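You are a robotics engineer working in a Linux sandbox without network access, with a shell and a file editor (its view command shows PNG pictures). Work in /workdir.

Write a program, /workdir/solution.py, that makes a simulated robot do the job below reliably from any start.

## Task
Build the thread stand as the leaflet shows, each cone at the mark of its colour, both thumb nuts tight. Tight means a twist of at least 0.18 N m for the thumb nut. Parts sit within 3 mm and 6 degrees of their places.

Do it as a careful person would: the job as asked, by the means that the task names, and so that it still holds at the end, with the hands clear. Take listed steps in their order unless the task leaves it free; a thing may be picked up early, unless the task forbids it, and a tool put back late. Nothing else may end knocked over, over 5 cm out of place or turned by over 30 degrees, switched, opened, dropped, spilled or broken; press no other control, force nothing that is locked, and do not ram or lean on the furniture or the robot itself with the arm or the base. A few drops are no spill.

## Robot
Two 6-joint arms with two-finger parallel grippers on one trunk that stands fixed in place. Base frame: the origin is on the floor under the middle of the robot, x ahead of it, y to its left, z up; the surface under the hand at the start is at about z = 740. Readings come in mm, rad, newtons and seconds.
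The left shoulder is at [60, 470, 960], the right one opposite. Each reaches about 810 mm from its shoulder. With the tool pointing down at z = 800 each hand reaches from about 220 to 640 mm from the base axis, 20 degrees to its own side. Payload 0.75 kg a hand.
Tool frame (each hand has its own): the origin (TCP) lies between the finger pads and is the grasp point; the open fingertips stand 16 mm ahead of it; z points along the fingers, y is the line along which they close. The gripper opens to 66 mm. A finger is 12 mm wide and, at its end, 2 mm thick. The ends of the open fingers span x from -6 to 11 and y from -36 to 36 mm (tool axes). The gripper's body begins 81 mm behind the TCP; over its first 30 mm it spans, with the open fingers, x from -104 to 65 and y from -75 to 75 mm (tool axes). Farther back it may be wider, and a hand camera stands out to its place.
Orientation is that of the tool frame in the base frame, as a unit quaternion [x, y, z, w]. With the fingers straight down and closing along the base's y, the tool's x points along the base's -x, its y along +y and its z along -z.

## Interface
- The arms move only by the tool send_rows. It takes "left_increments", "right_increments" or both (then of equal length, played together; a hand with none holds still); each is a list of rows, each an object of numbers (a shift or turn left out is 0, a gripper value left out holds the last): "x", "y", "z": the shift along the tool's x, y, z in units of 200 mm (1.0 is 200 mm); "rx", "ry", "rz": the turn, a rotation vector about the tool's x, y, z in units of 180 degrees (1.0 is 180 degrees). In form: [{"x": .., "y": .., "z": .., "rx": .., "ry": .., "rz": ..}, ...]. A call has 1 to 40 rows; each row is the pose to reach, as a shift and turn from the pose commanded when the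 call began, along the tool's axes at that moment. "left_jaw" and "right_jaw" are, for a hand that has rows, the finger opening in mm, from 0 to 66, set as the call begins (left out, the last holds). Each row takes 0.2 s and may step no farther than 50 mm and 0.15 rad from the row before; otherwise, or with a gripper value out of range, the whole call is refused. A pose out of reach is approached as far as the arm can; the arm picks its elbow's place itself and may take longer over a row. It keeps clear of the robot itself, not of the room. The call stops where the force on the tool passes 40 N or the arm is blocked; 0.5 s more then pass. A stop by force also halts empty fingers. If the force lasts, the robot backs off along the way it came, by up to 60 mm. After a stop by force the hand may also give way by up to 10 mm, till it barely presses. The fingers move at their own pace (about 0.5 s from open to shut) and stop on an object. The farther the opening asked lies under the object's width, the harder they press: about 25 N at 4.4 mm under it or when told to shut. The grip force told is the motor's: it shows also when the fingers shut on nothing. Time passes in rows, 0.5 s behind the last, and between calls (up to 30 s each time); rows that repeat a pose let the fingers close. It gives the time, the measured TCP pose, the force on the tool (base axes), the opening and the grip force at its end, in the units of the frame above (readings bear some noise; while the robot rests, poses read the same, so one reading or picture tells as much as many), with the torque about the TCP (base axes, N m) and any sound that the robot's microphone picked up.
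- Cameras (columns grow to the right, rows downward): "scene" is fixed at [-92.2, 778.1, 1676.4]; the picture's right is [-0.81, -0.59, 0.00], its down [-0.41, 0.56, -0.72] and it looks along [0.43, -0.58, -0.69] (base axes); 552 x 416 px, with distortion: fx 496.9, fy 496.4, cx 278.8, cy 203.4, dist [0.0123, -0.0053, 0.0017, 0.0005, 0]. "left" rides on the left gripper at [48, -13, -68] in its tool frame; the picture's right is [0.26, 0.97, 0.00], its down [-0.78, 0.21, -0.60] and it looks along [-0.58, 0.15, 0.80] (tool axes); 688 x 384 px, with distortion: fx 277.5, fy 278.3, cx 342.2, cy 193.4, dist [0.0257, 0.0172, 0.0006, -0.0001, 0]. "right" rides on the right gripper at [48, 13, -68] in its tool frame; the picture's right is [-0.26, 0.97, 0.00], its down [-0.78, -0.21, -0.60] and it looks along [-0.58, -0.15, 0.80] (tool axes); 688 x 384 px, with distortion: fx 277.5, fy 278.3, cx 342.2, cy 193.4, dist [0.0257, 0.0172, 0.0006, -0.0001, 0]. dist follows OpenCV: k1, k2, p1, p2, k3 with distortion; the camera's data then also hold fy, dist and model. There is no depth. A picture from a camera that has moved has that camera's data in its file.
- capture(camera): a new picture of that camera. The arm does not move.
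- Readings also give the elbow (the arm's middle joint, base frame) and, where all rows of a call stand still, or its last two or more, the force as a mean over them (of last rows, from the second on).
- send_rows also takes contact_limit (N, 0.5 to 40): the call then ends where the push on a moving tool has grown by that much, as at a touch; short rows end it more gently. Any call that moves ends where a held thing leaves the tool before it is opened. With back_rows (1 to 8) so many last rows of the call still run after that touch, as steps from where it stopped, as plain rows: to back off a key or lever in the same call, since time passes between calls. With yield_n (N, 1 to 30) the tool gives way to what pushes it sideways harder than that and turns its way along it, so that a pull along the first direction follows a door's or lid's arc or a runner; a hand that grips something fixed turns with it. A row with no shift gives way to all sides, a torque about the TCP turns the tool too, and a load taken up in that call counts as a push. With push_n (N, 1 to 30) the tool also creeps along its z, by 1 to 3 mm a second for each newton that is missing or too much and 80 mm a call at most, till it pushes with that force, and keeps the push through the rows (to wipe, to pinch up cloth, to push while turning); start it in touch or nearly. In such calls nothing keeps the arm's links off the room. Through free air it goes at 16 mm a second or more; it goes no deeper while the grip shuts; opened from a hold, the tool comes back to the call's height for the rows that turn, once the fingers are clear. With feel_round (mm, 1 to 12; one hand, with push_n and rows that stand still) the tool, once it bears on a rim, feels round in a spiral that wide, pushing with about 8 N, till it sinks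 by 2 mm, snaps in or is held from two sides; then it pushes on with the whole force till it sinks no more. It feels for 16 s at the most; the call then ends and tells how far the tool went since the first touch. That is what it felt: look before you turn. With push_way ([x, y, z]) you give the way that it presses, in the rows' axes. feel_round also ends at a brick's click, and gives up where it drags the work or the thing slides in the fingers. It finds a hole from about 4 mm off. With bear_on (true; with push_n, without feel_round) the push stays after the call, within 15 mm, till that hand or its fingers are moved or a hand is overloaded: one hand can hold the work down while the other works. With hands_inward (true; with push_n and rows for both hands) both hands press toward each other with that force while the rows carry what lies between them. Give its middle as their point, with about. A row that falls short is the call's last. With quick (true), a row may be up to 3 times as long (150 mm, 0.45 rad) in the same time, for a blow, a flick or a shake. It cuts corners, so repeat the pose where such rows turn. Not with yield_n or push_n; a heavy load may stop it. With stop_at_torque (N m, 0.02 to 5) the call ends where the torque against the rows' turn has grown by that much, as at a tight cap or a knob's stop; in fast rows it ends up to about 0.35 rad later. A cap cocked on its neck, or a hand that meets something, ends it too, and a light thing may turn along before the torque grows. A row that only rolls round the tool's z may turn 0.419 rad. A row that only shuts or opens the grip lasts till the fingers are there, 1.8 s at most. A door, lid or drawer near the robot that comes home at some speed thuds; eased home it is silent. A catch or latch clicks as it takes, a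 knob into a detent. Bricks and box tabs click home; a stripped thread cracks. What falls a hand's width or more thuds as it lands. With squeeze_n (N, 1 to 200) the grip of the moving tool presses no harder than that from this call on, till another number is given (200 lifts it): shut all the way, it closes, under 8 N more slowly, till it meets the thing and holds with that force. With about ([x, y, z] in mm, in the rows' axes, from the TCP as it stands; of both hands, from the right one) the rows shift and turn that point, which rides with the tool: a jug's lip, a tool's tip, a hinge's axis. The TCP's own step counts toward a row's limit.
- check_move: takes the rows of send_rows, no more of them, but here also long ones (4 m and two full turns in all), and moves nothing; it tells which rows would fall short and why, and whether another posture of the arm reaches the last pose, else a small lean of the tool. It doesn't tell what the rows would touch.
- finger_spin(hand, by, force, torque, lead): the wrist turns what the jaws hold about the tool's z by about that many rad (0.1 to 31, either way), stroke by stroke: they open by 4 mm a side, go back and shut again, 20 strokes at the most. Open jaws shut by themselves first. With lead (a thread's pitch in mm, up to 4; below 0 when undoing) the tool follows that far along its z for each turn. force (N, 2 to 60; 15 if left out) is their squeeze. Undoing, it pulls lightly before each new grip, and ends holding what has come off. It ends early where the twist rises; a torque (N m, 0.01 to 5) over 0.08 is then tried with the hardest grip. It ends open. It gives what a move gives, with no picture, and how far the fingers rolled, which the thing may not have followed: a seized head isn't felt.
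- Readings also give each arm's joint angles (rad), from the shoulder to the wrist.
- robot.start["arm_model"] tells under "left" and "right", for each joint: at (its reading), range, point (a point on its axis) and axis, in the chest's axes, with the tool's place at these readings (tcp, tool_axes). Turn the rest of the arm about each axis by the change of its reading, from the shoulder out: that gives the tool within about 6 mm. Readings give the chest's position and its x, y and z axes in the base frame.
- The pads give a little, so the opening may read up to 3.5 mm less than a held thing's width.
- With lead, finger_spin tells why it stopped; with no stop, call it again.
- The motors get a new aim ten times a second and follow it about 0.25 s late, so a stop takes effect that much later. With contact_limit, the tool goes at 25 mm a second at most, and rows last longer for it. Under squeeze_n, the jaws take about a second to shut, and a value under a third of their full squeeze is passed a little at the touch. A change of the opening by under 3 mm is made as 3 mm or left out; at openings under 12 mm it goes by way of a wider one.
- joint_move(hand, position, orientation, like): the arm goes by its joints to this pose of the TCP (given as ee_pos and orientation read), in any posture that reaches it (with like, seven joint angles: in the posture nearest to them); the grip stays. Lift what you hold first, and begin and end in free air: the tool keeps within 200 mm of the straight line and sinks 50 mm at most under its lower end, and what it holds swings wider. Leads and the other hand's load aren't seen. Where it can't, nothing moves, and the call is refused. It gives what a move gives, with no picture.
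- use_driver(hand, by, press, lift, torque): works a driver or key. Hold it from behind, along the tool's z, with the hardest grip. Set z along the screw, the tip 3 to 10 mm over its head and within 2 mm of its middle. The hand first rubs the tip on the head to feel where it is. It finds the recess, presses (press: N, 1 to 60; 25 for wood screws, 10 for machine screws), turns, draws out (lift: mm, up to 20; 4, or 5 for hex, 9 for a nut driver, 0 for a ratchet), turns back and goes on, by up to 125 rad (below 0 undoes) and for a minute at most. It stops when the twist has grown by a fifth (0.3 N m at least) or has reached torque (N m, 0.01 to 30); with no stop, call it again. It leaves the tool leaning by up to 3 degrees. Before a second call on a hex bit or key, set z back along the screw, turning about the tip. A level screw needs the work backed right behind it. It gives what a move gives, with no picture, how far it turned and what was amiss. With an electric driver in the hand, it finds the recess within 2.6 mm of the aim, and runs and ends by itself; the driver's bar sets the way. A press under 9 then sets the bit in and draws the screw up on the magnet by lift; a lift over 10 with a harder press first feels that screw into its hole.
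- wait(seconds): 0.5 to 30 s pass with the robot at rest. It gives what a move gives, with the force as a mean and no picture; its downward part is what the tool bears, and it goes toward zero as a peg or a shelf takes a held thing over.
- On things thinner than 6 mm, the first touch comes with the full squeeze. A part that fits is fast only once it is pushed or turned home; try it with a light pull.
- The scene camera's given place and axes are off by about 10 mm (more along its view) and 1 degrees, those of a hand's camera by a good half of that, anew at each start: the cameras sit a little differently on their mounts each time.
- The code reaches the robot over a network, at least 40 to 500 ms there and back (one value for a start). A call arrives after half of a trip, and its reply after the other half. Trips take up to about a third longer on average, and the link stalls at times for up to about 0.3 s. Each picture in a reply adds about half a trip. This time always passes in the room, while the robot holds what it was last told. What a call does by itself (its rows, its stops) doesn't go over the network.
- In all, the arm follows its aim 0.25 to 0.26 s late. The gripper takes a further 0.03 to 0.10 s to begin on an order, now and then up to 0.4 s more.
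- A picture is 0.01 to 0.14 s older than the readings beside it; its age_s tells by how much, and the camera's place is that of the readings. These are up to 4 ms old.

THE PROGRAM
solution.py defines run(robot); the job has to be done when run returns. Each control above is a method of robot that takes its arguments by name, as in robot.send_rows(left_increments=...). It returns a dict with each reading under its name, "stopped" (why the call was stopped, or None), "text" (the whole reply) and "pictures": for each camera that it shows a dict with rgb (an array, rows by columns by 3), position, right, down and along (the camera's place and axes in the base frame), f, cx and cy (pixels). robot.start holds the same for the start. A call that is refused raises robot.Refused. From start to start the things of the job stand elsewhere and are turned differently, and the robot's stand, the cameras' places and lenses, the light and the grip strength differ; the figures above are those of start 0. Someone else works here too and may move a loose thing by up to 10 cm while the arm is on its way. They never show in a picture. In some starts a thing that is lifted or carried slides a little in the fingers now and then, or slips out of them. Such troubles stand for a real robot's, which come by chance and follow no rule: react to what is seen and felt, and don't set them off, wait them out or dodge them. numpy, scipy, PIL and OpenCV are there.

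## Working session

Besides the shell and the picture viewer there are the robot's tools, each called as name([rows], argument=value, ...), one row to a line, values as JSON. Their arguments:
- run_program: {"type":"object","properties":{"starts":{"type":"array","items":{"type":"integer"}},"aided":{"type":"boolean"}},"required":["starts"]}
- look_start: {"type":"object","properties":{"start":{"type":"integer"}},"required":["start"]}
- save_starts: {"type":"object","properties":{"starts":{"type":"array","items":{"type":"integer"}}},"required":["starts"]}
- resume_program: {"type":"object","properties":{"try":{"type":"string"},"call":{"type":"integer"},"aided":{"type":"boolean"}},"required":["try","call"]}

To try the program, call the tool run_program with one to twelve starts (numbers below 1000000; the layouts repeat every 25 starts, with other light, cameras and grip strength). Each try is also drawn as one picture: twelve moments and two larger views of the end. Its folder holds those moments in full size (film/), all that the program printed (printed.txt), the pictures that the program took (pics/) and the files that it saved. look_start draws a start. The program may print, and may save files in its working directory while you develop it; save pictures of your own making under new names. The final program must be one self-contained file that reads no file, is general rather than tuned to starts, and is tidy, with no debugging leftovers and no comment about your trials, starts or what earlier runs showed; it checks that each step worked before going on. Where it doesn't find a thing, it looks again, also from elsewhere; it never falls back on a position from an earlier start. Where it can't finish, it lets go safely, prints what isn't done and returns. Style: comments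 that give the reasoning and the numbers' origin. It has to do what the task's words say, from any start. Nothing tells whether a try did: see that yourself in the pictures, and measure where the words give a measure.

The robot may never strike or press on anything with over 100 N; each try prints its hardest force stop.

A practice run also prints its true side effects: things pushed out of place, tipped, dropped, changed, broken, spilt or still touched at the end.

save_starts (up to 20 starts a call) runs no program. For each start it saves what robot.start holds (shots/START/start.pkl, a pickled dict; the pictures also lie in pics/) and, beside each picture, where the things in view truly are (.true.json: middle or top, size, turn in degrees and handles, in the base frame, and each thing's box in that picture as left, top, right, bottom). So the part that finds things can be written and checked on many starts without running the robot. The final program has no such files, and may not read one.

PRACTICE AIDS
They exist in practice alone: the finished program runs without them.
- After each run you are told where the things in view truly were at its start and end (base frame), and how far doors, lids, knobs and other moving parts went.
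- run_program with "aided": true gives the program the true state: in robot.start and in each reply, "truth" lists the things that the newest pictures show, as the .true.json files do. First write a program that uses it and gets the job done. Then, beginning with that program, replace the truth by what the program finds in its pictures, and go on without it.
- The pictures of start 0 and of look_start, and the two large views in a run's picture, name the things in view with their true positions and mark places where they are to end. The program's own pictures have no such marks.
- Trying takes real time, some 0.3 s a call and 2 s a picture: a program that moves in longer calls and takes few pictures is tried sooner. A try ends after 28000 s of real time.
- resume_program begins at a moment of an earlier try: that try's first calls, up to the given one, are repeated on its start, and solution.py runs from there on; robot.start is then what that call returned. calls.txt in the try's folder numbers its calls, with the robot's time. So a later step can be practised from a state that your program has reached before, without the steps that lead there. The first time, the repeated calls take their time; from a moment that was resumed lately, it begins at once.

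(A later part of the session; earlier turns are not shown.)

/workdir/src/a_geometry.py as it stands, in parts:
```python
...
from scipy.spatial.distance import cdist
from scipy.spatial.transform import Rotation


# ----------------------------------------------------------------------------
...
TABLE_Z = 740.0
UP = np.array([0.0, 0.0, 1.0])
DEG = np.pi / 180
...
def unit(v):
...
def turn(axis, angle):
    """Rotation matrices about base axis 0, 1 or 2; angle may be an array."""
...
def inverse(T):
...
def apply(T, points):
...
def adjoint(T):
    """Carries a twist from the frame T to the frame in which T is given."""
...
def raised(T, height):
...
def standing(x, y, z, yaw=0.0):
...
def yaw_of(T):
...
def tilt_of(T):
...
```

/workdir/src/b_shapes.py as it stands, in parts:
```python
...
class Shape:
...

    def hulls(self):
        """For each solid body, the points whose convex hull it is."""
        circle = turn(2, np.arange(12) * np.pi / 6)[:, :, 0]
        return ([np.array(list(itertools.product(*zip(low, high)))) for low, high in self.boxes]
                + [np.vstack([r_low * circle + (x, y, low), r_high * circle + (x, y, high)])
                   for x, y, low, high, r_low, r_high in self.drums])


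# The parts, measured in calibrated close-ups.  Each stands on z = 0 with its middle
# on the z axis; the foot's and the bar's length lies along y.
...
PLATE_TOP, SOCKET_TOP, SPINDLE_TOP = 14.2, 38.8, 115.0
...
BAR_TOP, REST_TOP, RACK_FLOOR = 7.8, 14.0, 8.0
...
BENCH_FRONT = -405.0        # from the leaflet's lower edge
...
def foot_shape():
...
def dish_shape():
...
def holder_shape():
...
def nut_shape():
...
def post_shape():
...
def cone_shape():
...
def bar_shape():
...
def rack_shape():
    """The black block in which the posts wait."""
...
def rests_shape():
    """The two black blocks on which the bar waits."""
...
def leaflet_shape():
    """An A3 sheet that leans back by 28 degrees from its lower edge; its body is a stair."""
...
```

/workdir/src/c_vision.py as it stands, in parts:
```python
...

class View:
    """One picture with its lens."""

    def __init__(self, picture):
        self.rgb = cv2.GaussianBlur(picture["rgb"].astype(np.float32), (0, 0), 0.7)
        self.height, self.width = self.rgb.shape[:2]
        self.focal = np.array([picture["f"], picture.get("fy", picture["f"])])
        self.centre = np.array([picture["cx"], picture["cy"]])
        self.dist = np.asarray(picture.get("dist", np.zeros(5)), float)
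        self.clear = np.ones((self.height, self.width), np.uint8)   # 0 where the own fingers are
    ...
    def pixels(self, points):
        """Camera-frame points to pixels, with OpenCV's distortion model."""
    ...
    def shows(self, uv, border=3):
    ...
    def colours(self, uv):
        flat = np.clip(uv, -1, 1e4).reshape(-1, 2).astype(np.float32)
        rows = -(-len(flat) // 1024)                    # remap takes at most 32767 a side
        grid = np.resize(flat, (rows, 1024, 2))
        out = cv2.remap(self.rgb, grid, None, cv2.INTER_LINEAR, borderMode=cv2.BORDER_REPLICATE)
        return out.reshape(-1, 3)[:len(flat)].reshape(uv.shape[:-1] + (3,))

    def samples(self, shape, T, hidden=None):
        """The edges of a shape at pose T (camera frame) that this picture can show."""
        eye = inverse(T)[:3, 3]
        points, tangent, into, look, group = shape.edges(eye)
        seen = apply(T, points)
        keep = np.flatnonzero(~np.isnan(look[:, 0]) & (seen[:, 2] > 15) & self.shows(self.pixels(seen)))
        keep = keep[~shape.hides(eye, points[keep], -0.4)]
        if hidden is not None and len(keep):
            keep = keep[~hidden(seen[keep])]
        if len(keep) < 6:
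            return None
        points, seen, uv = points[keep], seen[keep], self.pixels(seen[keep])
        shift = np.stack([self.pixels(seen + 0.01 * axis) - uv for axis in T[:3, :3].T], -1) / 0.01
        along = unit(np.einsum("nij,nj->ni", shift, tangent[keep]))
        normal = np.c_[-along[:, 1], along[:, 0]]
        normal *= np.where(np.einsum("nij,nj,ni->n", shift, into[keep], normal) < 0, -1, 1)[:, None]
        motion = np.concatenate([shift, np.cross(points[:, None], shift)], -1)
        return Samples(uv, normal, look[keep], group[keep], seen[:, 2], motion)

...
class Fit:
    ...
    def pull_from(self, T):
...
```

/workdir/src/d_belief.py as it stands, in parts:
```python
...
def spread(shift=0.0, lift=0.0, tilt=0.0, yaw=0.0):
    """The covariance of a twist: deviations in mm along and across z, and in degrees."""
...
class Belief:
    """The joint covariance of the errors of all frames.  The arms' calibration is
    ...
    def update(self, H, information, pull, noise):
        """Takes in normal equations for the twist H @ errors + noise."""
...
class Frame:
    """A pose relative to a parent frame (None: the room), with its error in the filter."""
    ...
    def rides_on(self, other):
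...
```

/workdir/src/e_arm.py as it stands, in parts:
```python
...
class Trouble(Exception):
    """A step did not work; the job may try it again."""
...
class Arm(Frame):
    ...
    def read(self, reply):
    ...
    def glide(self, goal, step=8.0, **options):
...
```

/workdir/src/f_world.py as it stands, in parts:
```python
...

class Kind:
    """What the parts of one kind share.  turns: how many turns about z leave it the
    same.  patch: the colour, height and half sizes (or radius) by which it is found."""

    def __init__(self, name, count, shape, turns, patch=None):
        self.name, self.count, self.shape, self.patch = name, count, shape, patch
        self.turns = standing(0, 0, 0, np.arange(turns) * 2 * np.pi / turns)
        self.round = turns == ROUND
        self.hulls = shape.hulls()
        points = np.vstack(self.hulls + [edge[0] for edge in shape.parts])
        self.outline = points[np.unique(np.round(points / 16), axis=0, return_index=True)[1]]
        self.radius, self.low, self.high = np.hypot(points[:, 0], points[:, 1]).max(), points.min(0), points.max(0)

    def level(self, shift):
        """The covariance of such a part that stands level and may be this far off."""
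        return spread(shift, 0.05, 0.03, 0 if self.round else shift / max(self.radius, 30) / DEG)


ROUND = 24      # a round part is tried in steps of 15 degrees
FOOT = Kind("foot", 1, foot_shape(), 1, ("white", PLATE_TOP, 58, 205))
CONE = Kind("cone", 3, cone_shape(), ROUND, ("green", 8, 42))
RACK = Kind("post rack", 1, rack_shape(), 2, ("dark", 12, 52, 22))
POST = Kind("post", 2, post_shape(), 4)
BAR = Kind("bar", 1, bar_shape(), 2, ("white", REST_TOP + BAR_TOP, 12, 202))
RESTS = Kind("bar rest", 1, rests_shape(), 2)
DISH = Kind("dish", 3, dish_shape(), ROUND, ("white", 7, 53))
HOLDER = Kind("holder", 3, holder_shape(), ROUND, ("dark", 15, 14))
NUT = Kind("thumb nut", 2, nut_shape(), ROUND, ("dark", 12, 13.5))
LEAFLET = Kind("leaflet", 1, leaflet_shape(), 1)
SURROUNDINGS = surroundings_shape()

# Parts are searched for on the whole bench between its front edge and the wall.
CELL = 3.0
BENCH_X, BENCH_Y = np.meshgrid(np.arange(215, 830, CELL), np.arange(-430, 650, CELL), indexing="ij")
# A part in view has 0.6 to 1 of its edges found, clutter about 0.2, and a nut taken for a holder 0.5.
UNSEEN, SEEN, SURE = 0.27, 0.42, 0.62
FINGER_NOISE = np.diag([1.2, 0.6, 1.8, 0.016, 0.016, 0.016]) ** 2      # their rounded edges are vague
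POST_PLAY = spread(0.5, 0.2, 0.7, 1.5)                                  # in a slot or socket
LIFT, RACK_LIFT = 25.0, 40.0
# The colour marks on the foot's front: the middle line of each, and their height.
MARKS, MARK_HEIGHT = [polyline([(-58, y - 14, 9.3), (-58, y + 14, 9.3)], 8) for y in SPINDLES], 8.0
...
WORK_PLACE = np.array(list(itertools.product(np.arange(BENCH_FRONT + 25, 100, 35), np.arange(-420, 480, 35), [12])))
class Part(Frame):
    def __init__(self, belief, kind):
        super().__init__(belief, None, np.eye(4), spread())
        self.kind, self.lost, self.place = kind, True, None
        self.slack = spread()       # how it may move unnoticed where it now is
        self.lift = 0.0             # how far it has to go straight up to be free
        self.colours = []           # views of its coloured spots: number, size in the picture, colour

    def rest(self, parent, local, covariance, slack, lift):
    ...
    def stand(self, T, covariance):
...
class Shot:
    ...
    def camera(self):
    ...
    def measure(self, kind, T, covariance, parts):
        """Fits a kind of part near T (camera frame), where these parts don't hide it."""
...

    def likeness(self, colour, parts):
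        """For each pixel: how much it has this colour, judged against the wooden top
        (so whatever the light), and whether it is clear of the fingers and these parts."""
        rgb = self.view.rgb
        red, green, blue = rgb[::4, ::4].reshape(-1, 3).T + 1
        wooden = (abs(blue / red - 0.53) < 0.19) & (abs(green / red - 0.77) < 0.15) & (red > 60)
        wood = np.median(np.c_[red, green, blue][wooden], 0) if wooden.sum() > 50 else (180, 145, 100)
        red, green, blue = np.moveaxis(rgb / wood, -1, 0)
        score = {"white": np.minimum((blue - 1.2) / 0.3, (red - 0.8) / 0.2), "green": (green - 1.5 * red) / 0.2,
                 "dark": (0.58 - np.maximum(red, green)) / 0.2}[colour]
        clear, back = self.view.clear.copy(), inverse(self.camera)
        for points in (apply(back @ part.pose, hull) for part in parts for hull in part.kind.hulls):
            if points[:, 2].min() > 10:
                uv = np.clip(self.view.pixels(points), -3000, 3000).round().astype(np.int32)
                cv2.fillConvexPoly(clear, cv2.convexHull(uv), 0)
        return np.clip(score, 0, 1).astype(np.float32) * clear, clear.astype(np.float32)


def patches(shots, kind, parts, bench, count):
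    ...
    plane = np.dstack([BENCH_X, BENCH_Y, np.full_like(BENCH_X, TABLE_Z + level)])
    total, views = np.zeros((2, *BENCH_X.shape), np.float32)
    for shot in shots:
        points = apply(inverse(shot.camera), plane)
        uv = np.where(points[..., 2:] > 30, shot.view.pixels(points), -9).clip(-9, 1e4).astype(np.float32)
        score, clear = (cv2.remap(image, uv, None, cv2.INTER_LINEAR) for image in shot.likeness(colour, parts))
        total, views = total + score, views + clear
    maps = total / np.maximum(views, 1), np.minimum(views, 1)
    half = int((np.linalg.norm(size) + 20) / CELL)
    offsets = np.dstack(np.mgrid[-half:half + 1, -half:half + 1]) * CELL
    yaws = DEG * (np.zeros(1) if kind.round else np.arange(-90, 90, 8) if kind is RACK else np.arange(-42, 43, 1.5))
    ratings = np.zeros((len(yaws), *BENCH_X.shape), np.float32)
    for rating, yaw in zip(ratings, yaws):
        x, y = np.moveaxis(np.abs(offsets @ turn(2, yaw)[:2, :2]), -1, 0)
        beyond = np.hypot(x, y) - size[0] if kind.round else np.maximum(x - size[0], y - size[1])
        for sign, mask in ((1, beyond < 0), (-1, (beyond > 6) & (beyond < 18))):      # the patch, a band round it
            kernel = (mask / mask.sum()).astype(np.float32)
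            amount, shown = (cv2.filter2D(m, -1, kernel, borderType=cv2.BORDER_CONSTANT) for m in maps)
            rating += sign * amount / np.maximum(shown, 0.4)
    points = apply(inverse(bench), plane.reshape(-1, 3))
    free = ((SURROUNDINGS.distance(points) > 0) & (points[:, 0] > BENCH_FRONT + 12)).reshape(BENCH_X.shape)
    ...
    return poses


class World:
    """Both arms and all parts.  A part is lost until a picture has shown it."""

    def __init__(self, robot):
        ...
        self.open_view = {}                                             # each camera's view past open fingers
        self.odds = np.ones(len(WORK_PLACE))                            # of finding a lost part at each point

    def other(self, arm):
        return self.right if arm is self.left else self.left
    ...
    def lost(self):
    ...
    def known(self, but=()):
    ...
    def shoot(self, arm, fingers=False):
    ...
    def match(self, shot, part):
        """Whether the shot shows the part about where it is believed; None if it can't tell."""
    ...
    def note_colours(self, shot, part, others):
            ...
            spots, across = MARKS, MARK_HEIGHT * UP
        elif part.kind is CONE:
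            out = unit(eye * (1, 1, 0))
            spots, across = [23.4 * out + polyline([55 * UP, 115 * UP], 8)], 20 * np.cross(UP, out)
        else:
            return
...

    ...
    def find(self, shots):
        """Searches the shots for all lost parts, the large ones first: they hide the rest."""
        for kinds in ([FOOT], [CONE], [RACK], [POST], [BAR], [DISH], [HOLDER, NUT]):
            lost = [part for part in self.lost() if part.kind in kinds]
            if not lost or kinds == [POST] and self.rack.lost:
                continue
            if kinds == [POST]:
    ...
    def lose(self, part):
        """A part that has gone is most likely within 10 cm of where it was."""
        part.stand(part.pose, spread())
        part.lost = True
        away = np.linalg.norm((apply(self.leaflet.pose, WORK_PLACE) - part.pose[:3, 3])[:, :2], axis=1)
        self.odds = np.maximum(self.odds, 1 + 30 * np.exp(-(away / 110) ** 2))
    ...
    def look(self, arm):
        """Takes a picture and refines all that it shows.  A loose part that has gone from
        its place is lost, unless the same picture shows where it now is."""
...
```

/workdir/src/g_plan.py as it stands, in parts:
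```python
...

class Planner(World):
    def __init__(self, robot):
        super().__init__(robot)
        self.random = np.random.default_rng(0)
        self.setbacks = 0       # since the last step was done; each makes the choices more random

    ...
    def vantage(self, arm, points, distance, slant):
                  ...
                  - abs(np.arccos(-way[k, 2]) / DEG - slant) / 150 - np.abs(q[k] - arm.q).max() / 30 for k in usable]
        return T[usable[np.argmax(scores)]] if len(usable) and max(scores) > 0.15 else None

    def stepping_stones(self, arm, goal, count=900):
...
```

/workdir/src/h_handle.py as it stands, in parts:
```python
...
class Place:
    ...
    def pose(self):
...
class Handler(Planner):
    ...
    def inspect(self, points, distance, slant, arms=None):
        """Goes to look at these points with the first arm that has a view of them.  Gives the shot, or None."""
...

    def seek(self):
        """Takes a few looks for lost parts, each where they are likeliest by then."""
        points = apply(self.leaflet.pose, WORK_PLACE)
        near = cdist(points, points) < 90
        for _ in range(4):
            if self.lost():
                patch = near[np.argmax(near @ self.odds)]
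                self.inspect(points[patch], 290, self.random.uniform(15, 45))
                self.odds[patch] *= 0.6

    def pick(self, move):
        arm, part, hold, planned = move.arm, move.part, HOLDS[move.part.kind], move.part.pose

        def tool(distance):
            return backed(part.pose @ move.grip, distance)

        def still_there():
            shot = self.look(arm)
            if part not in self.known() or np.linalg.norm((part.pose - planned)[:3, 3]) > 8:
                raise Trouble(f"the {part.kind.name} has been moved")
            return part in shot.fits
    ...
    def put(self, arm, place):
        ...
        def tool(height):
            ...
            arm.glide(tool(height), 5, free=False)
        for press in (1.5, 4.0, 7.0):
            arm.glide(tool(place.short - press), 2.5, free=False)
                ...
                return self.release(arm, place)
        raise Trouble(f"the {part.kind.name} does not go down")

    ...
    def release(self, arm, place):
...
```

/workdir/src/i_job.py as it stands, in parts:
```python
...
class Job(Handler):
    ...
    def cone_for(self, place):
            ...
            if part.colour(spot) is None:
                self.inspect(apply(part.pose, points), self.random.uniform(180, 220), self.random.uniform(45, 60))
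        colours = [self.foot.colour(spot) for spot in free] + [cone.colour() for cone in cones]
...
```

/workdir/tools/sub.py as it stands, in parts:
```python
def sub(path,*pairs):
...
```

View /workdir/v/a.png

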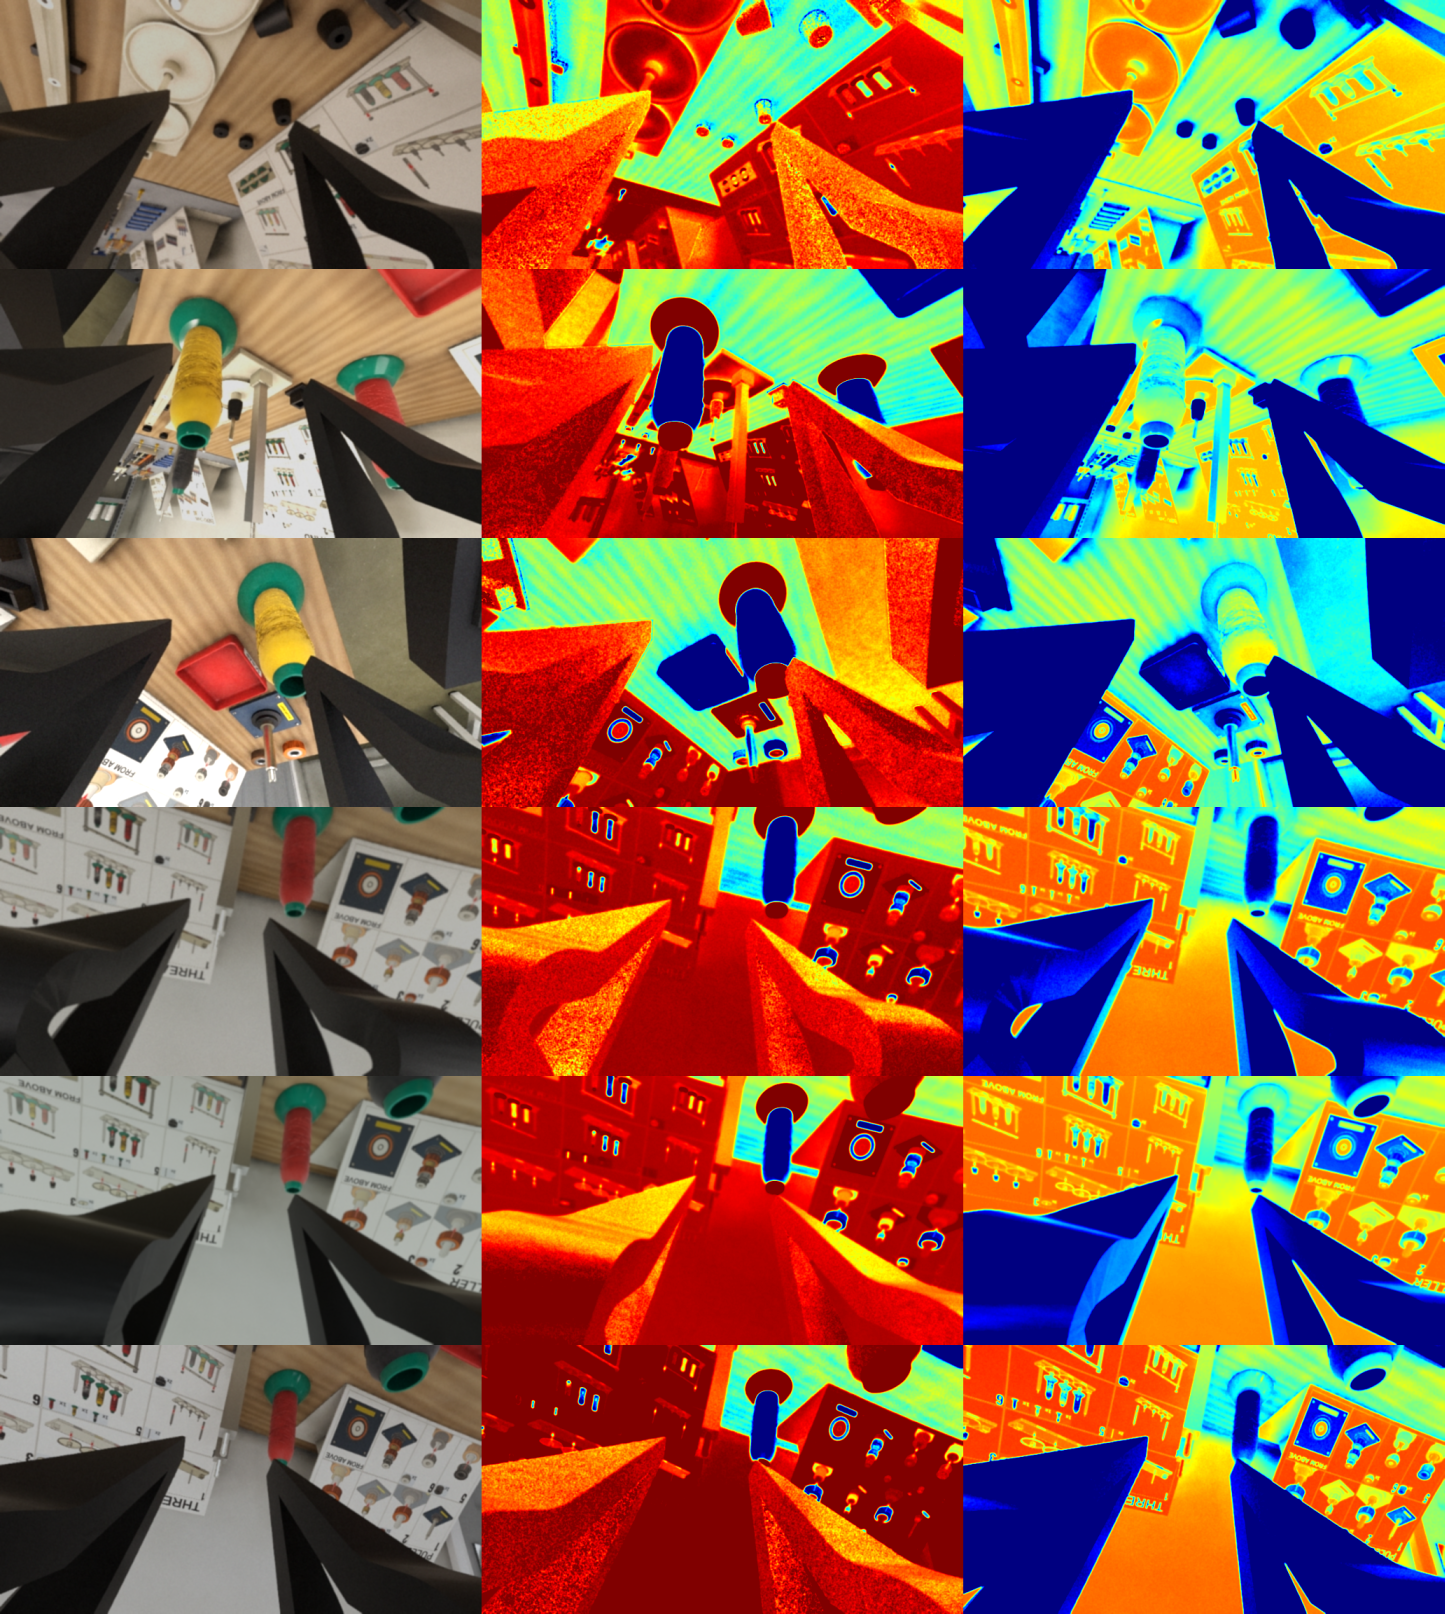

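```bash
cd /workdir; cat tools/offsurvey.py; cat tools/exp2.py | head -40
```

```text
# replays the survey pictures of runs through the present perception code
import glob,pickle,sys,time,json,os
for f in sorted(glob.glob('/workdir/src/[a-i]_*.py')): exec(open(f).read())
exec(open('/workdir/tools/devlib.py').read())
def replies(run):
    f=open(f'/workdir/runs/{run}/replies.pkl','rb'); out=[]
    while True:
        try: out.append(pickle.load(f))
        except EOFError: break
    files=sorted(glob.glob(f'/workdir/runs/{run}/pics/*.png')); files=[f for f in files if not os.path.basename(f).startswith('000_')]
    for n,name,kw,o in out:
        if name=='capture' and files: o['pictures'][kw['camera']]['file']=files.pop(0)
    return out
class Fake:
    def __init__(s,start): s.start=start
    def capture(s,camera): return {'pictures':{camera:dict(s.pic,rgb=cv2.imread(s.pic['file'])[:,:,::-1])}}
def survey(run,verbose=False,count=8):
    log=replies(run); r=Fake(log[0][3]); w=World(r); shots=[]
    _c=World.confirm
    def conf(s,shots,kind,T,cov):
        r=_c(s,shots,kind,T,cov); print(f'{kind.name[:6]}({T[0,3]:.0f},{T[1,3]:.0f},{yaw_of(T)/DEG:.0f}):{r[0]:.2f}',end=' '); return r
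    if verbose: World.confirm=conf
    for n,name,kw,o in log[1:]:
        if name=='capture':
            r.pic=o['pictures'][kw['camera']]; shots.append(w.shoot(getattr(w,kw['camera']),True))
            if len(shots)==count: break
        else:
            for a in w.arms: a.read(o)
    for a in w.arms: assert any(w.anchor(s) for s in shots if s.arm is a)
    for s in shots: w.match(s,w.foot); w.match(s,w.leaflet)
    w.find(shots); w.refilter(shots); World.confirm=_c
    return w,shots
if __name__=='__main__':
    for run in sys.argv[2:]:
        t=time.time(); w,shots=survey(run,sys.argv[1]=='v'); print('\n'+run,'%.0fs'%(time.time()-t),'leaflet',w.leaflet.pose[:2,3],end='')
        report(w,truth_of(int(run.split('start')[1])%25))
        print([[int(v) for v in c] if c is not None else None for c in [w.foot.colour(k) for k in range(3)]+[p.colour() for p in w.of(CONE)]])
    cv2.imwrite('/workdir/v/a.png',mont([overlay(s) for s in shots[:4]],2,1))
def _exp(robot):
    st=int(os.getcwd().split('start')[-1])
    job=Job(robot); job.park(job.right); arm=job.left
    T=tool_at(430,-117,955,-58,45) if st==9 else tool_at(430,70,880,-47,30)
    job.travel(arm,tool_at(330,100,1080,-40,20)); job.travel(arm,raised(T,60)); arm.glide(T)
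    q0=arm.q.copy(); say('q',q0,'lags',arm.lags(q0)*1000)
    def rep(tag):
        say(tag,'dq',((arm.q-q0)*1000).round(1),'lag',((arm.q-arm.aim)*1000).round(1),'F',arm.force)
    def wait(s=1.):
        arm.read(robot.wait(seconds=s)); rep('      wait')
    for j in (1,2,4,0):
        step={1:.008,2:.005,4:.003,0:.002}[j]
        for way in (-1,1,-1,1):
            for k in range(11):
                arm.send([arm.aim+np.eye(6)[j]*step*way]); rep(f'j{j} {way}')
            wait()
    d=np.array([0,-1,2,0,-1,0.])
    for way in (1,-1,1,-1):
        for k,s in enumerate((.03,.015,.015,.008,.008,.008)):
            arm.send([arm.aim+d*s*way]); rep(f'bend {way}')
            if k%2==0: wait(.5)
_plain_run=_exp
```

```bash
cd /workdir; git mv 2>/dev/null; mv src/i_job.py src/j_job.py; mv src/h_handle.py src/i_handle.py; mv src/g_plan.py src/h_plan.py; sed -i 's/\[a-i\]_/[a-z]_/' tools/offplan.py tools/offsurvey.py
cat > /tmp/t3.py <<'E'
exec(open('/workdir/tools/sub.py').read())
sub('src/c_vision.py',
('''class View:
''','''def sample(image, uv, border):
    """An image's channels at these pixels, interpolated."""
    flat = np.clip(uv, -9, 1e4).reshape(-1, 2).astype(np.float32)
    rows = -(-len(flat) // 1024)        # remap takes at most 32767 a side
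    out = cv2.remap(image, np.resize(flat, (rows, 1024, 2)), None, cv2.INTER_LINEAR, borderMode=border)
    return out.reshape(rows * 1024, -1)[:len(flat)].reshape(uv.shape[:-1] + (-1,))


class View:
'''),
(('''        flat = np.clip(uv, -1, 1e4).reshape(-1, 2)''','''    def samples('''),'''        return sample(self.rgb, uv, cv2.BORDER_REPLICATE)

    def rays(self, step):
        """Camera-frame directions through the middles of squares of step x step pixels."""
        uv = np.dstack(np.meshgrid(np.arange(0, self.width, step), np.arange(0, self.height, step))) + (step - 1) / 2
        rays = np.dstack([(uv - self.centre) / self.focal, np.ones(uv.shape[:2])])
        for _ in range(5):
            rays[..., :2] -= 0.7 * (self.pixels(rays) - uv) / self.focal
        return rays

'''))
sub('src/f_world.py',
(('class Kind:','SURROUNDINGS = '),'''class Kind:
    """What the parts of one kind share.  turns: how many turns about z leave it the same.
    patch: the colour, height and half sizes (or radius) by which it is found.  lies: the
    tilts (degrees, from its shape) at which it can come to rest on the bench after a fall."""

    def __init__(self, name, count, shape, turns, patch=(None,), lies=()):
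        self.name, self.count, self.shape, self.patch, self.lies = name, count, shape, patch, lies
        self.turns = standing(0, 0, 0, np.arange(turns) * 2 * np.pi / turns)
        self.round = turns == ROUND
        self.corners = shape.corners()
        points = np.vstack([self.corners] + [edge[0] for edge in shape.parts])
        self.outline = points[np.unique(np.round(points / 16), axis=0, return_index=True)[1]]
        self.radius, self.low, self.high = np.hypot(points[:, 0], points[:, 1]).max(), points.min(0), points.max(0)
        self.middle = (self.low + self.high) / 2
        points = self.low + (self.high - self.low) * qmc.Halton(3, scramble=False).random(1500)
        self.body = points[shape.distance(points) < 0][:70]

    def level(self, shift):
        """The covariance of such a part that stands level and may be this far off."""
        return spread(shift, 0.05, 0.03, 0 if self.round else shift / max(self.radius, 30) / DEG)

    def askew(self, shift):
        """The covariance of such a part that lies anyhow, if its ends may be this far off."""
        x, y, z = np.maximum(self.high - self.middle, 20)
        deviations = shift / np.array([1, 1, 1, max(y, z), max(x, z), np.inf if self.round else max(x, y)])
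        carry = adjoint(pose(self.middle))
        return carry @ np.diag(deviations ** 2) @ carry.T

    def lowest(self, T):
        return apply(T, self.corners)[..., 2].min(-1)

    def lying(self, x, y, yaw, tilt):
        """Poses in which such a part touches the bench with this tilt, its middle over x, y."""
        T = standing(x, y, 0, yaw) @ pose(R=turn(1, tilt)) @ pose(-self.middle)
        return raised(T, TABLE_Z - self.lowest(T))

    def apart(self, A, B):
        """How far two poses differ at the worst corner, but for turns that leave the part the same."""
        return np.linalg.norm(apply(A @ self.turns, self.corners) - apply(B, self.corners), axis=-1).max(1).min()


ROUND = 24      # a round part is tried in steps of 15 degrees
FOOT = Kind("foot", 1, foot_shape(), 1, ("white", PLATE_TOP, 58, 205))
CONE = Kind("cone", 3, cone_shape(), ROUND, ("green", 8, 42), (0, 99))
RACK = Kind("post rack", 1, rack_shape(), 2, ("dark", 12, 52, 22))
POST = Kind("post", 2, post_shape(), 4, lies=(0, 90))
BAR = Kind("bar", 1, bar_shape(), 2, ("white", REST_TOP + BAR_TOP, 12, 202), (0,))
RESTS = Kind("bar rest", 1, rests_shape(), 2)
DISH = Kind("dish", 3, dish_shape(), ROUND, ("white", 7, 53), (0,))
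HOLDER = Kind("holder", 3, holder_shape(), ROUND, ("dark", 15, 14), (0, 98, 180))
NUT = Kind("thumb nut", 2, nut_shape(), ROUND, ("dark", 12, 13.5), (0, 90, 180, 46))
LEAFLET = Kind("leaflet", 1, leaflet_shape(), 1)
'''),
('''        self.kind, self.lost, self.place = kind, True, None
''','''        self.kind, self.lost, self.place = kind, True, None
        self.strayed = False        # whether it has ever left its place unseen
'''),
(('''    def likeness(self''','''    half = int('''),'''    def cover(self, parts):
        """Which pixels are free of these parts and the other arm, by a margin for their blur."""
        rays = self.view.rays(4)
        hidden = self.hidden(1500 * rays.reshape(-1, 3), parts).reshape(rays.shape[:2]).astype(np.uint8)
        return 1 - cv2.dilate(cv2.resize(hidden, self.view.clear.shape[::-1]), np.ones((7, 7), np.uint8))

    def likeness(self, colour, parts):
        """For each pixel: how much it has this colour, judged against the wooden top (so
        whatever the light), and whether it can tell, with the fingers and these parts about."""
        rgb = self.view.rgb + 2
        red, green, blue = rgb[::4, ::4].reshape(-1, 3).T
        wooden = (abs(blue / red - 0.53) < 0.19) & (abs(green / red - 0.77) < 0.15) & (red > 60)
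        wood = np.median(np.c_[red, green, blue][wooden], 0) if wooden.sum() > 50 else (180, 145, 100)
        red, green, blue = np.moveaxis(rgb / wood, -1, 0)
        light, clear = np.maximum(red, green), self.cover(parts)
        if colour == "strange":
            # In grain and shadow the wood's blue keeps within 0.8 to 1.1 of its red, and its light over 0.42.
            score = np.max([(blue / red - 1.1) / 0.1, (0.76 - blue / red) / 0.08, (0.42 - light) / 0.1], 0)
            clear |= (light < 0.37) & self.cover([part for part in parts if part.kind.patch[0] != "white"])
        else:
            score = {"white": np.minimum((blue - 1.2) / 0.3, (red - 0.8) / 0.2),
                     "green": (green - 1.5 * red) / 0.2, "dark": (0.58 - light) / 0.2}[colour]
        return (np.dstack([np.clip(score, 0, 1), np.ones_like(score)]) * (clear & self.view.clear)[..., None]).astype(np.float32)


class Tally:
    """A colour in several shots, to be looked up at points of the room."""

    def __init__(self, shots, colour, parts):
        self.layers = [(inverse(shot.camera), shot.view, shot.likeness(colour, parts)) for shot in shots]

    def at(self, points):
        """How many of the shots show the colour at each point, and how many can tell."""
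        total = 0
        for back, view, image in self.layers:
            seen = apply(back, points)
            total = total + sample(image, np.where(seen[..., 2:] > 30, view.pixels(seen), -9), cv2.BORDER_CONSTANT)
        return np.moveaxis(total, -1, 0)


def bench_plane(level):
    return np.dstack([BENCH_X, BENCH_Y, np.full_like(BENCH_X, TABLE_Z + level)])


def peaks(rating, bench, least, apart):
    """The cells of the bench's grid with the highest ratings, one by one, leaving out the neighbours' places."""
    points = apply(inverse(bench), bench_plane(10).reshape(-1, 3))
    rating = rating * ((SURROUNDINGS.distance(points) > 0) & (points[:, 0] > BENCH_FRONT + 12)).reshape(rating.shape)
    while rating.max() > least:
        cell = np.unravel_index(rating.argmax(), rating.shape)
        yield cell
        rating[np.hypot(BENCH_X - BENCH_X[cell], BENCH_Y - BENCH_Y[cell]) < apart] = 0


def patches(shots, kind, parts, bench, count):
    """The likeliest poses of a kind on the bench, by its colour patch in these shots.
    Each shot is laid on the plane of the patch, where all views of it coincide."""
    colour, level, *size = kind.patch
    total, views = Tally(shots, colour, parts).at(bench_plane(level))
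    maps = total / np.maximum(views, 1), np.minimum(views, 1)
'''),
(('''    points = apply(inverse(bench), plane''','''class World'''),'''    cells = itertools.islice(peaks(ratings.max(0), bench, 0.3, 1.8 * min(size)), count)
    return [standing(BENCH_X[cell], BENCH_Y[cell], TABLE_Z + REST_TOP * (kind is BAR), yaws[ratings.argmax(0)[cell]])
            for cell in cells]


'''),
('''of finding a lost part at each point
''','''of finding a lost part at each point
        self.trail = []                                                 # the last shots since a part was lost
'''),
('''        """Searches the shots for all lost parts, the large ones first: they hide the rest."""
''','''        """Searches the shots for lost parts that stand as at the start, the large ones
        first: they hide the rest.  One that may have fallen is left to a closer search."""
'''),
('''            lost = [part for part in self.lost() if part.kind in kinds]
''','''            lost = [part for part in self.lost()
                    if part.kind in kinds and (part.kind in (FOOT, RACK, POST) or not part.strayed)]
'''),
('''        part.lost = True
''','''        part.lost, part.strayed, part.colours, self.trail = True, True, part.colours * (part is self.foot), []
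'''),
('''        if part.kind is CONE:
            part.colours = []
''',''),
(('''        """Takes a picture and refines''',None),'''        """Takes a picture and refines all that it shows.  A loose part that has gone from its
        place is lost.  While one is, it may be what hides another, so no more are given up."""
        shot = self.shoot(arm)
        parts = sorted(self.known([self.rests]), key=lambda part: not part.rides_on(arm))
        shot.missed = [part for part in parts if self.match(shot, part) is False]
        for part in [] if self.lost() else shot.missed:
            if part.parent in (None, self.rack) and part is not self.leaflet and part in self.known():
                self.lose(part)
        self.find([shot])
        self.trail = self.trail[-5:] + [shot] if self.lost() else []
        return shot
'''))
sub('src/a_geometry.py',('from scipy.spatial.transform import Rotation\n','from scipy.spatial.transform import Rotation\nfrom scipy.stats import qmc\n'))
sub('src/b_shapes.py',
(('    def hulls(self):','# The parts, measured'),'''    def corners(self):
        """Points whose convex hull is the shape's."""
        circle = turn(2, np.arange(12) * np.pi / 6)[:, :, 0]
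        return np.vstack([list(itertools.product(*zip(low, high))) for low, high in self.boxes]
                         + [r * circle + (x, y, z) for x, y, low, high, r_low, r_high in self.drums
                            for r, z in ((r_low, low), (r_high, high))])


'''))
sub('src/h_plan.py',('class Planner(World):\n    def __init__(self, robot):\n        super().__init__(robot)\n        self.random = np.random.default_rng(0)\n','class Planner(Tracer):\n    def __init__(self, robot):\n        super().__init__(robot)\n'),
('''        return T[usable[np.argmax(scores)]] if len(usable) and max(scores) > 0.15 else None
''','''        if not len(usable) or max(scores) < 0.15:
            return None
        earlier = [unit(np.mean(points, 0) - shot.camera[:3, 3]) for shot in self.trail]    # a search needs new sides
        novelty = cdist(way[usable], earlier + [UP]).min(1).clip(0, 0.7)
        return T[usable[np.argmax(np.array(scores) * (0.5 + novelty))]]
'''))
sub('src/i_handle.py',
(('    def seek(self):','    def pick('),'''    def seek(self):
        """Takes some looks for lost parts: at what may be one, else where they are likeliest by then."""
        points = apply(self.leaflet.pose, WORK_PLACE)
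        near, followed = cdist(points, points) < 90, []
        for looks in itertools.count():
            hints = [hint for hint in self.trace()
                     if sum(np.linalg.norm(hint.mean(0) - old) < 50 for old in followed) < 4]
            if not self.lost() or looks == 10:
                return
            # From this far all of the part is in view, and the fingers are above it however it stands.
            distance = 190 + 0.8 * max(max(part.kind.high[2], part.kind.radius) for part in self.lost())
            if hints:
                followed.append(hints[0].mean(0))
                self.inspect(hints[0], distance, self.random.uniform(20, 45))
            else:
                patch = near[np.argmax(near @ self.odds)]
                self.inspect(points[patch], max(distance, 290), self.random.uniform(15, 40))
                self.odds[patch] *= 0.6

'''),
(('        for press in (1.5, 4.0, 7.0):','        raise Trouble(f"the {part.kind.name} does not go down")'),
'''        for press, allowed in ((1.5, 3.5), (5.0, 10.0)):       # let go a little high, it drops home
            arm.glide(tool(place.short - press), 2.5, free=False)
            self.look(arm)
            highest = (apply(part.pose, part.kind.outline) - apply(place.pose, part.kind.outline))[:, 2].max()
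            if highest < place.short + allowed:
                return self.release(arm, place)
'''))
sub('src/j_job.py',('self.random.uniform(180, 220), self.random.uniform(45, 60))','self.random.uniform(150, 200), self.random.uniform(45, 60))'))
E
python /tmp/t3.py
cat > src/g_trace.py <<'E'
# ----------------------------------------------------------------------------
# Finding a part that has fallen, however it lies.
# ----------------------------------------------------------------------------

LIKELY, CERTAIN = 0.25, 0.55        # how well its trace is filled; how many of its edges are found


def filled(tally, points):
    """1 where all shots show something strange, 0 where none can tell, and below 0 once a third show wood."""
    strange, views = tally.at(points)
    return (3 * strange - 2 * views) / np.maximum(views, 2)


class Tracer(World):
    """What is neither wood nor a known part leaves a trace in the shots.  A lost part is first
    laid into the space that all traces share, then fitted to the edges of each shot in turn."""

    def __init__(self, robot):
        super().__init__(robot)
        self.random = np.random.default_rng(0)

    def lay_in(self, tally, kind, x, y):
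        """The poses near x, y that fill the trace best, with their scores.  Each way
        in which the part may lie is improved on its own, by random nudges."""
        yaws = np.arange(ROUND) * 2 * np.pi / ROUND
        T = np.vstack([kind.lying(x, y, yaws if tilt % 180 else yaws[:ROUND // len(kind.turns)], tilt * DEG)
                       for tilt in kind.lies])
        sizes = np.r_[(kind.high - kind.middle) + 12, 0.5, 0.5, 0.5]
        for generation in range(24):
            shape = (len(T), 30)
            nudges = (sizes * self.random.standard_normal((*shape, 6)) * (self.random.random((*shape, 6)) < 0.4)
                      * 0.03 ** self.random.random((*shape, 1)))
            nudges[:, 0] = 0
            pivots = self.random.choice(kind.body, shape)
            turns = Rotation.from_rotvec(nudges[..., 3:].reshape(-1, 3)).as_matrix().reshape(*shape, 3, 3)
            trials = T[:, None] @ pose(pivots + nudges[..., :3], turns) @ pose(-pivots)
            heights = kind.lowest(trials) - TABLE_Z     # it most likely touches the bench
            aloft = np.maximum(heights, 0) * (np.arange(shape[1]) % 2 == 0)
            trials = raised(trials, aloft - heights)
            scores = filled(tally, apply(trials, kind.body)).mean(-1) - aloft / 300
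            order = np.argsort(-scores.max(1))[:max(12, len(T) - 3 * (generation > 3))]
            T, scores = trials[order, scores[order].argmax(1)], scores[order].max(1)
        distinct = []
        for score, candidate in zip(scores, T):
            if score > max(LIKELY, scores[0] - 0.25) and all(kind.apart(candidate, other) > 12 for _, other in distinct):
                distinct.append((score, candidate))
        return distinct

    def bear_out(self, kind, T):
        """Fits a kind near T to the shots, the nearest first.  Gives the share of its edges
        that they all find for one pose (0 unless three show it from different sides), and that pose."""
        trial, noise, others = Frame(Belief(), None, T, kind.askew(4)), kind.askew(0.6), self.known()
        rays = {shot: apply(T, kind.middle) - shot.camera[:3, 3] for shot in self.trail}
        shots = sorted(rays, key=lambda shot: np.linalg.norm(rays[shot]))
        for shot in shots:
            seen = inverse(shot.camera) @ trial.local
            fit = shot.measure(kind, seen, trial.belief.covariance + noise, others)
            if fit and fit.support > SEEN:
                trial.belief.update(np.eye(6), fit.information, fit.pull_from(seen), noise)
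        fits = {shot: shot.measure(kind, inverse(shot.camera) @ trial.local, noise, others) for shot in shots}
        sides = unit(np.array([rays[shot] for shot in shots if fits[shot] and fits[shot].support > SEEN]).reshape(-1, 3))
        if len(sides) < 3 or cdist(sides, sides).max() < 0.5:
            return 0, T
        supports, amounts = zip(*((fit.support, fit.amount) for fit in fits.values() if fit))
        return np.average(supports, weights=amounts), trial.local

    def trace(self):
        """Searches the last shots for the lost parts.  Gives the points of what needs more looks, the likeliest first."""
        hints = []
        for part in self.lost() if self.trail else []:
            kind = part.kind
            if not kind.lies:
                continue
            tally = Tally(self.trail, "strange", self.known())
            rating = np.max([cv2.GaussianBlur(filled(tally, bench_plane(level)).clip(0, 1), (0, 0), min(kind.high[:2]) / 2.5 / CELL)
                             for level in (6, 18, 32)], 0)
            cells = itertools.islice(peaks(rating, self.leaflet.pose, LIKELY, 1.5 * kind.high.max()), 3)
            laid = sorted((pair for cell in cells for pair in self.lay_in(tally, kind, BENCH_X[cell], BENCH_Y[cell])),
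                          key=lambda pair: -pair[0])
            support, T = max((self.bear_out(kind, T) for _, T in laid[:10 * (len(self.trail) > 2)]),
                             key=lambda pair: pair[0], default=(0, None))
            if support > CERTAIN:
                self.recover(part, T)
            else:
                hints += [(score, apply(T, kind.body)) for score, T in laid]
        return [points for _, points in sorted(hints, key=lambda hint: -hint[0])]

    def recover(self, part, T):
        """Takes a lost part to be near T: level on the bench if it looks so, else askew."""
        kind, (x, y, _) = part.kind, apply(T, part.kind.middle)
        if kind.round:      # so that one of its turns has the fingers' closing line level
            T = standing(*T[:3, 3], np.arctan2(T[1, 2], T[0, 2])) @ pose(R=turn(1, tilt_of(T)))
        level = kind.lying(x, y, yaw_of(T), 0.0)
        if kind.apart(T, level) < 3.5:
            part.stand(level, kind.level(3))
        else:
            part.rest(None, T, kind.askew(2), kind.askew(3), LIFT)
        if kind is POST and tilt_of(T) < 25 * DEG:      # it may stand in the rack or a socket
            part.lift = RACK_LIFT
        for shot in self.trail:
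            self.match(shot, part)
E
OMP_NUM_THREADS=1 python tools/offsurvey.py q 017_start1 017_start2 017_start5 & OMP_NUM_THREADS=1 python tools/offsurvey.py q 017_start6 017_start7 017_start9 > /tmp/o2; wait; cat /tmp/o2; for s in 1 2 5 6 7 9; do grep -A1 "^leaflet" runs/017_start$s/log.txt | tail -1; done
```

```text
017_start1 8s leaflet [646.45 109.69] foot:-7.3,2.4 cone:-6.7,3.4 cone:-7.1,2.7 cone:-6.3,2.3 post:-5.9,2.2 post:-6.0,2.1 bar:-6.8,2.3 dish:-7.5,2.1 dish:-7.3,1.9 dish:-7.4,3.0 hold:-7.2,2.8 hold:-6.7,2.0 hold:-6.7,2.7 thum:-7.1,2.0 thum:-7.3,2.8
[None, None, None, [43, 41, 38], [179, 147, 51], [159, 48, 42]]

017_start2 8s leaflet [646.62 103.49] foot:-1.4,-2.6 cone:-1.0,-1.6 cone:-0.1,-2.6 cone:0.1,-2.1 post:0.1,-2.6 post:0.4,-2.2 bar:-1.3,-1.8 dish:-2.5,-3.5 dish:-2.8,-2.5 dish:-2.1,-2.1 hold:-1.9,-3.1 hold:-1.8,-2.5 hold:-1.2,-2.8 thum:-2.2,-3.3 thum:-1.5,-3.1
[None, None, None, [147, 123, 26], [42, 43, 43], [141, 54, 47]]

017_start5 8s leaflet [651.49 104.55] foot:3.5,-2.0 cone:3.9,-0.8 cone:3.8,-1.1 cone:5.5,-0.9 post:5.3,-1.4 post:7.1,-2.2 bar:3.9,-1.5 dish:3.2,-1.3 dish:3.7,-1.8 dish:4.1,-1.2 hold:3.8,-1.3 hold:4.1,-1.9 hold:3.9,-1.3 thum:3.6,-1.7 thum:4.0,-1.3
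[None, None, None, [43, 39, 34], [168, 123, 36], [167, 46, 37]]

017_start6 8s leaflet [644.69  92.79] foot:-3.4,-1.2 cone:-2.4,-0.9 cone:-2.2,-0.5 cone:-2.1,-1.5 post:-2.2,-1.2 post:-2.9,-1.2 bar:-3.0,-0.3 dish:-3.2,-0.5 dish:-3.7,-1.0 dish:-3.7,-0.9 hold:-3.5,-1.6 hold:-2.9,-1.3 hold:-3.6,-1.2 thum:-3.9,-1.7 thum:-3.2,-0.7
[None, None, None, [52, 48, 49], [151, 119, 43], [166, 47, 43]]

017_start7 8s leaflet [643.85 156.69] foot:-4.2,1.0 cone:-3.6,0.8 cone:-3.2,1.5 cone:-2.7,0.9 post:-2.7,0.5 post:-3.3,0.3 bar:-4.0,0.9 dish:-4.8,1.4 dish:-5.4,1.1 dish:-5.5,1.1 hold:-4.6,0.8 hold:-3.8,0.8 hold:-4.1,1.4 thum:-4.6,0.8 thum:-4.1,0.6
[None, None, None, [38, 35, 31], [160, 124, 38], [152, 44, 38]]

017_start9 8s leaflet [646.02  47.11] foot:-2.9,-3.1 cone:-3.0,-2.8 cone:-3.7,-2.7 cone:-4.3,-2.4 post:-2.7,-2.5 post:-2.4,-3.2 bar:-2.6,-3.3 dish:-1.8,-2.7 dish:-3.1,-2.6 dish:-2.4,-2.5 hold:-2.8,-3.3 hold:-2.5,-3.2 hold:-2.1,-2.5 thum:-2.5,-2.5 thum:-2.1,-3.0
[None, None, None, [36, 35, 32], [157, 122, 36], [119, 34, 30]]
 foot:-7.1,2.4 cone:-6.5,3.5 cone:-6.9,2.5 cone:-6.1,2.1 post:-5.8,2.1 post:-5.9,2.1 bar:-6.6,2.3 dish:-7.3,2.2 dish:-6.9,2.0 dish:-7.1,3.1 hold:-7.1,2.8 hold:-6.5,2.0 hold:-6.6,2.7 thum:-7.0,2.2 thum:-7.2,2.9
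 foot:-1.2,-2.2 cone:-0.1,-2.3 cone:-1.1,-1.5 cone:-0.2,-1.7 post:-0.0,-2.2 post:0.3,-1.7 bar:-1.1,-1.5 dish:-2.3,-2.7 dish:-2.3,-2.1 dish:-1.7,-1.5 hold:-1.8,-2.5 hold:-1.8,-2.1 hold:-1.3,-2.3 thum:-2.1,-2.7 thum:-1.5,-2.6
 foot:2.6,-2.7 cone:3.3,-1.7 cone:3.2,-1.8 cone:4.8,-2.2 post:4.6,-2.6 post:5.8,-1.9 bar:3.1,-2.2 dish:2.2,-2.1 dish:2.7,-2.5 dish:3.1,-1.9 hold:2.9,-2.2 hold:3.2,-2.8 hold:3.1,-2.2 thum:3.1,-2.1 thum:2.6,-2.6
 foot:-3.0,-0.9 cone:-1.8,-0.7 cone:-1.9,-1.4 cone:-1.7,-0.6 post:-1.9,-1.0 post:-2.6,-0.9 bar:-2.7,0.0 dish:-2.8,-0.1 dish:-3.5,-0.6 dish:-3.4,-0.6 hold:-3.2,-1.2 hold:-2.5,-1.0 hold:-3.3,-0.9 thum:-3.7,-1.4 thum:-3.0,-0.4
 foot:-4.2,1.4 cone:-2.8,1.2 cone:-3.2,1.3 cone:-3.0,1.9 post:-2.7,0.9 post:-3.3,0.7 bar:-4.0,1.3 dish:-4.7,1.9 dish:-5.3,1.7 dish:-5.3,1.7 hold:-4.6,1.3 hold:-3.8,1.2 hold:-4.0,1.8 thum:-4.6,1.3 thum:-4.2,1.1
 foot:-5.7,-1.6 cone:-7.3,-1.1 cone:-5.8,-1.4 cone:-6.5,-1.6 post:-6.3,-1.4 post:-6.3,-2.2 bar:-5.4,-1.8 dish:-4.5,-1.1 dish:-6.0,-0.8 dish:-5.2,-0.8 hold:-5.7,-1.8 hold:-5.5,-1.7 hold:-5.1,-0.9 thum:-5.6,-0.9 thum:-5.1,-1.3
```

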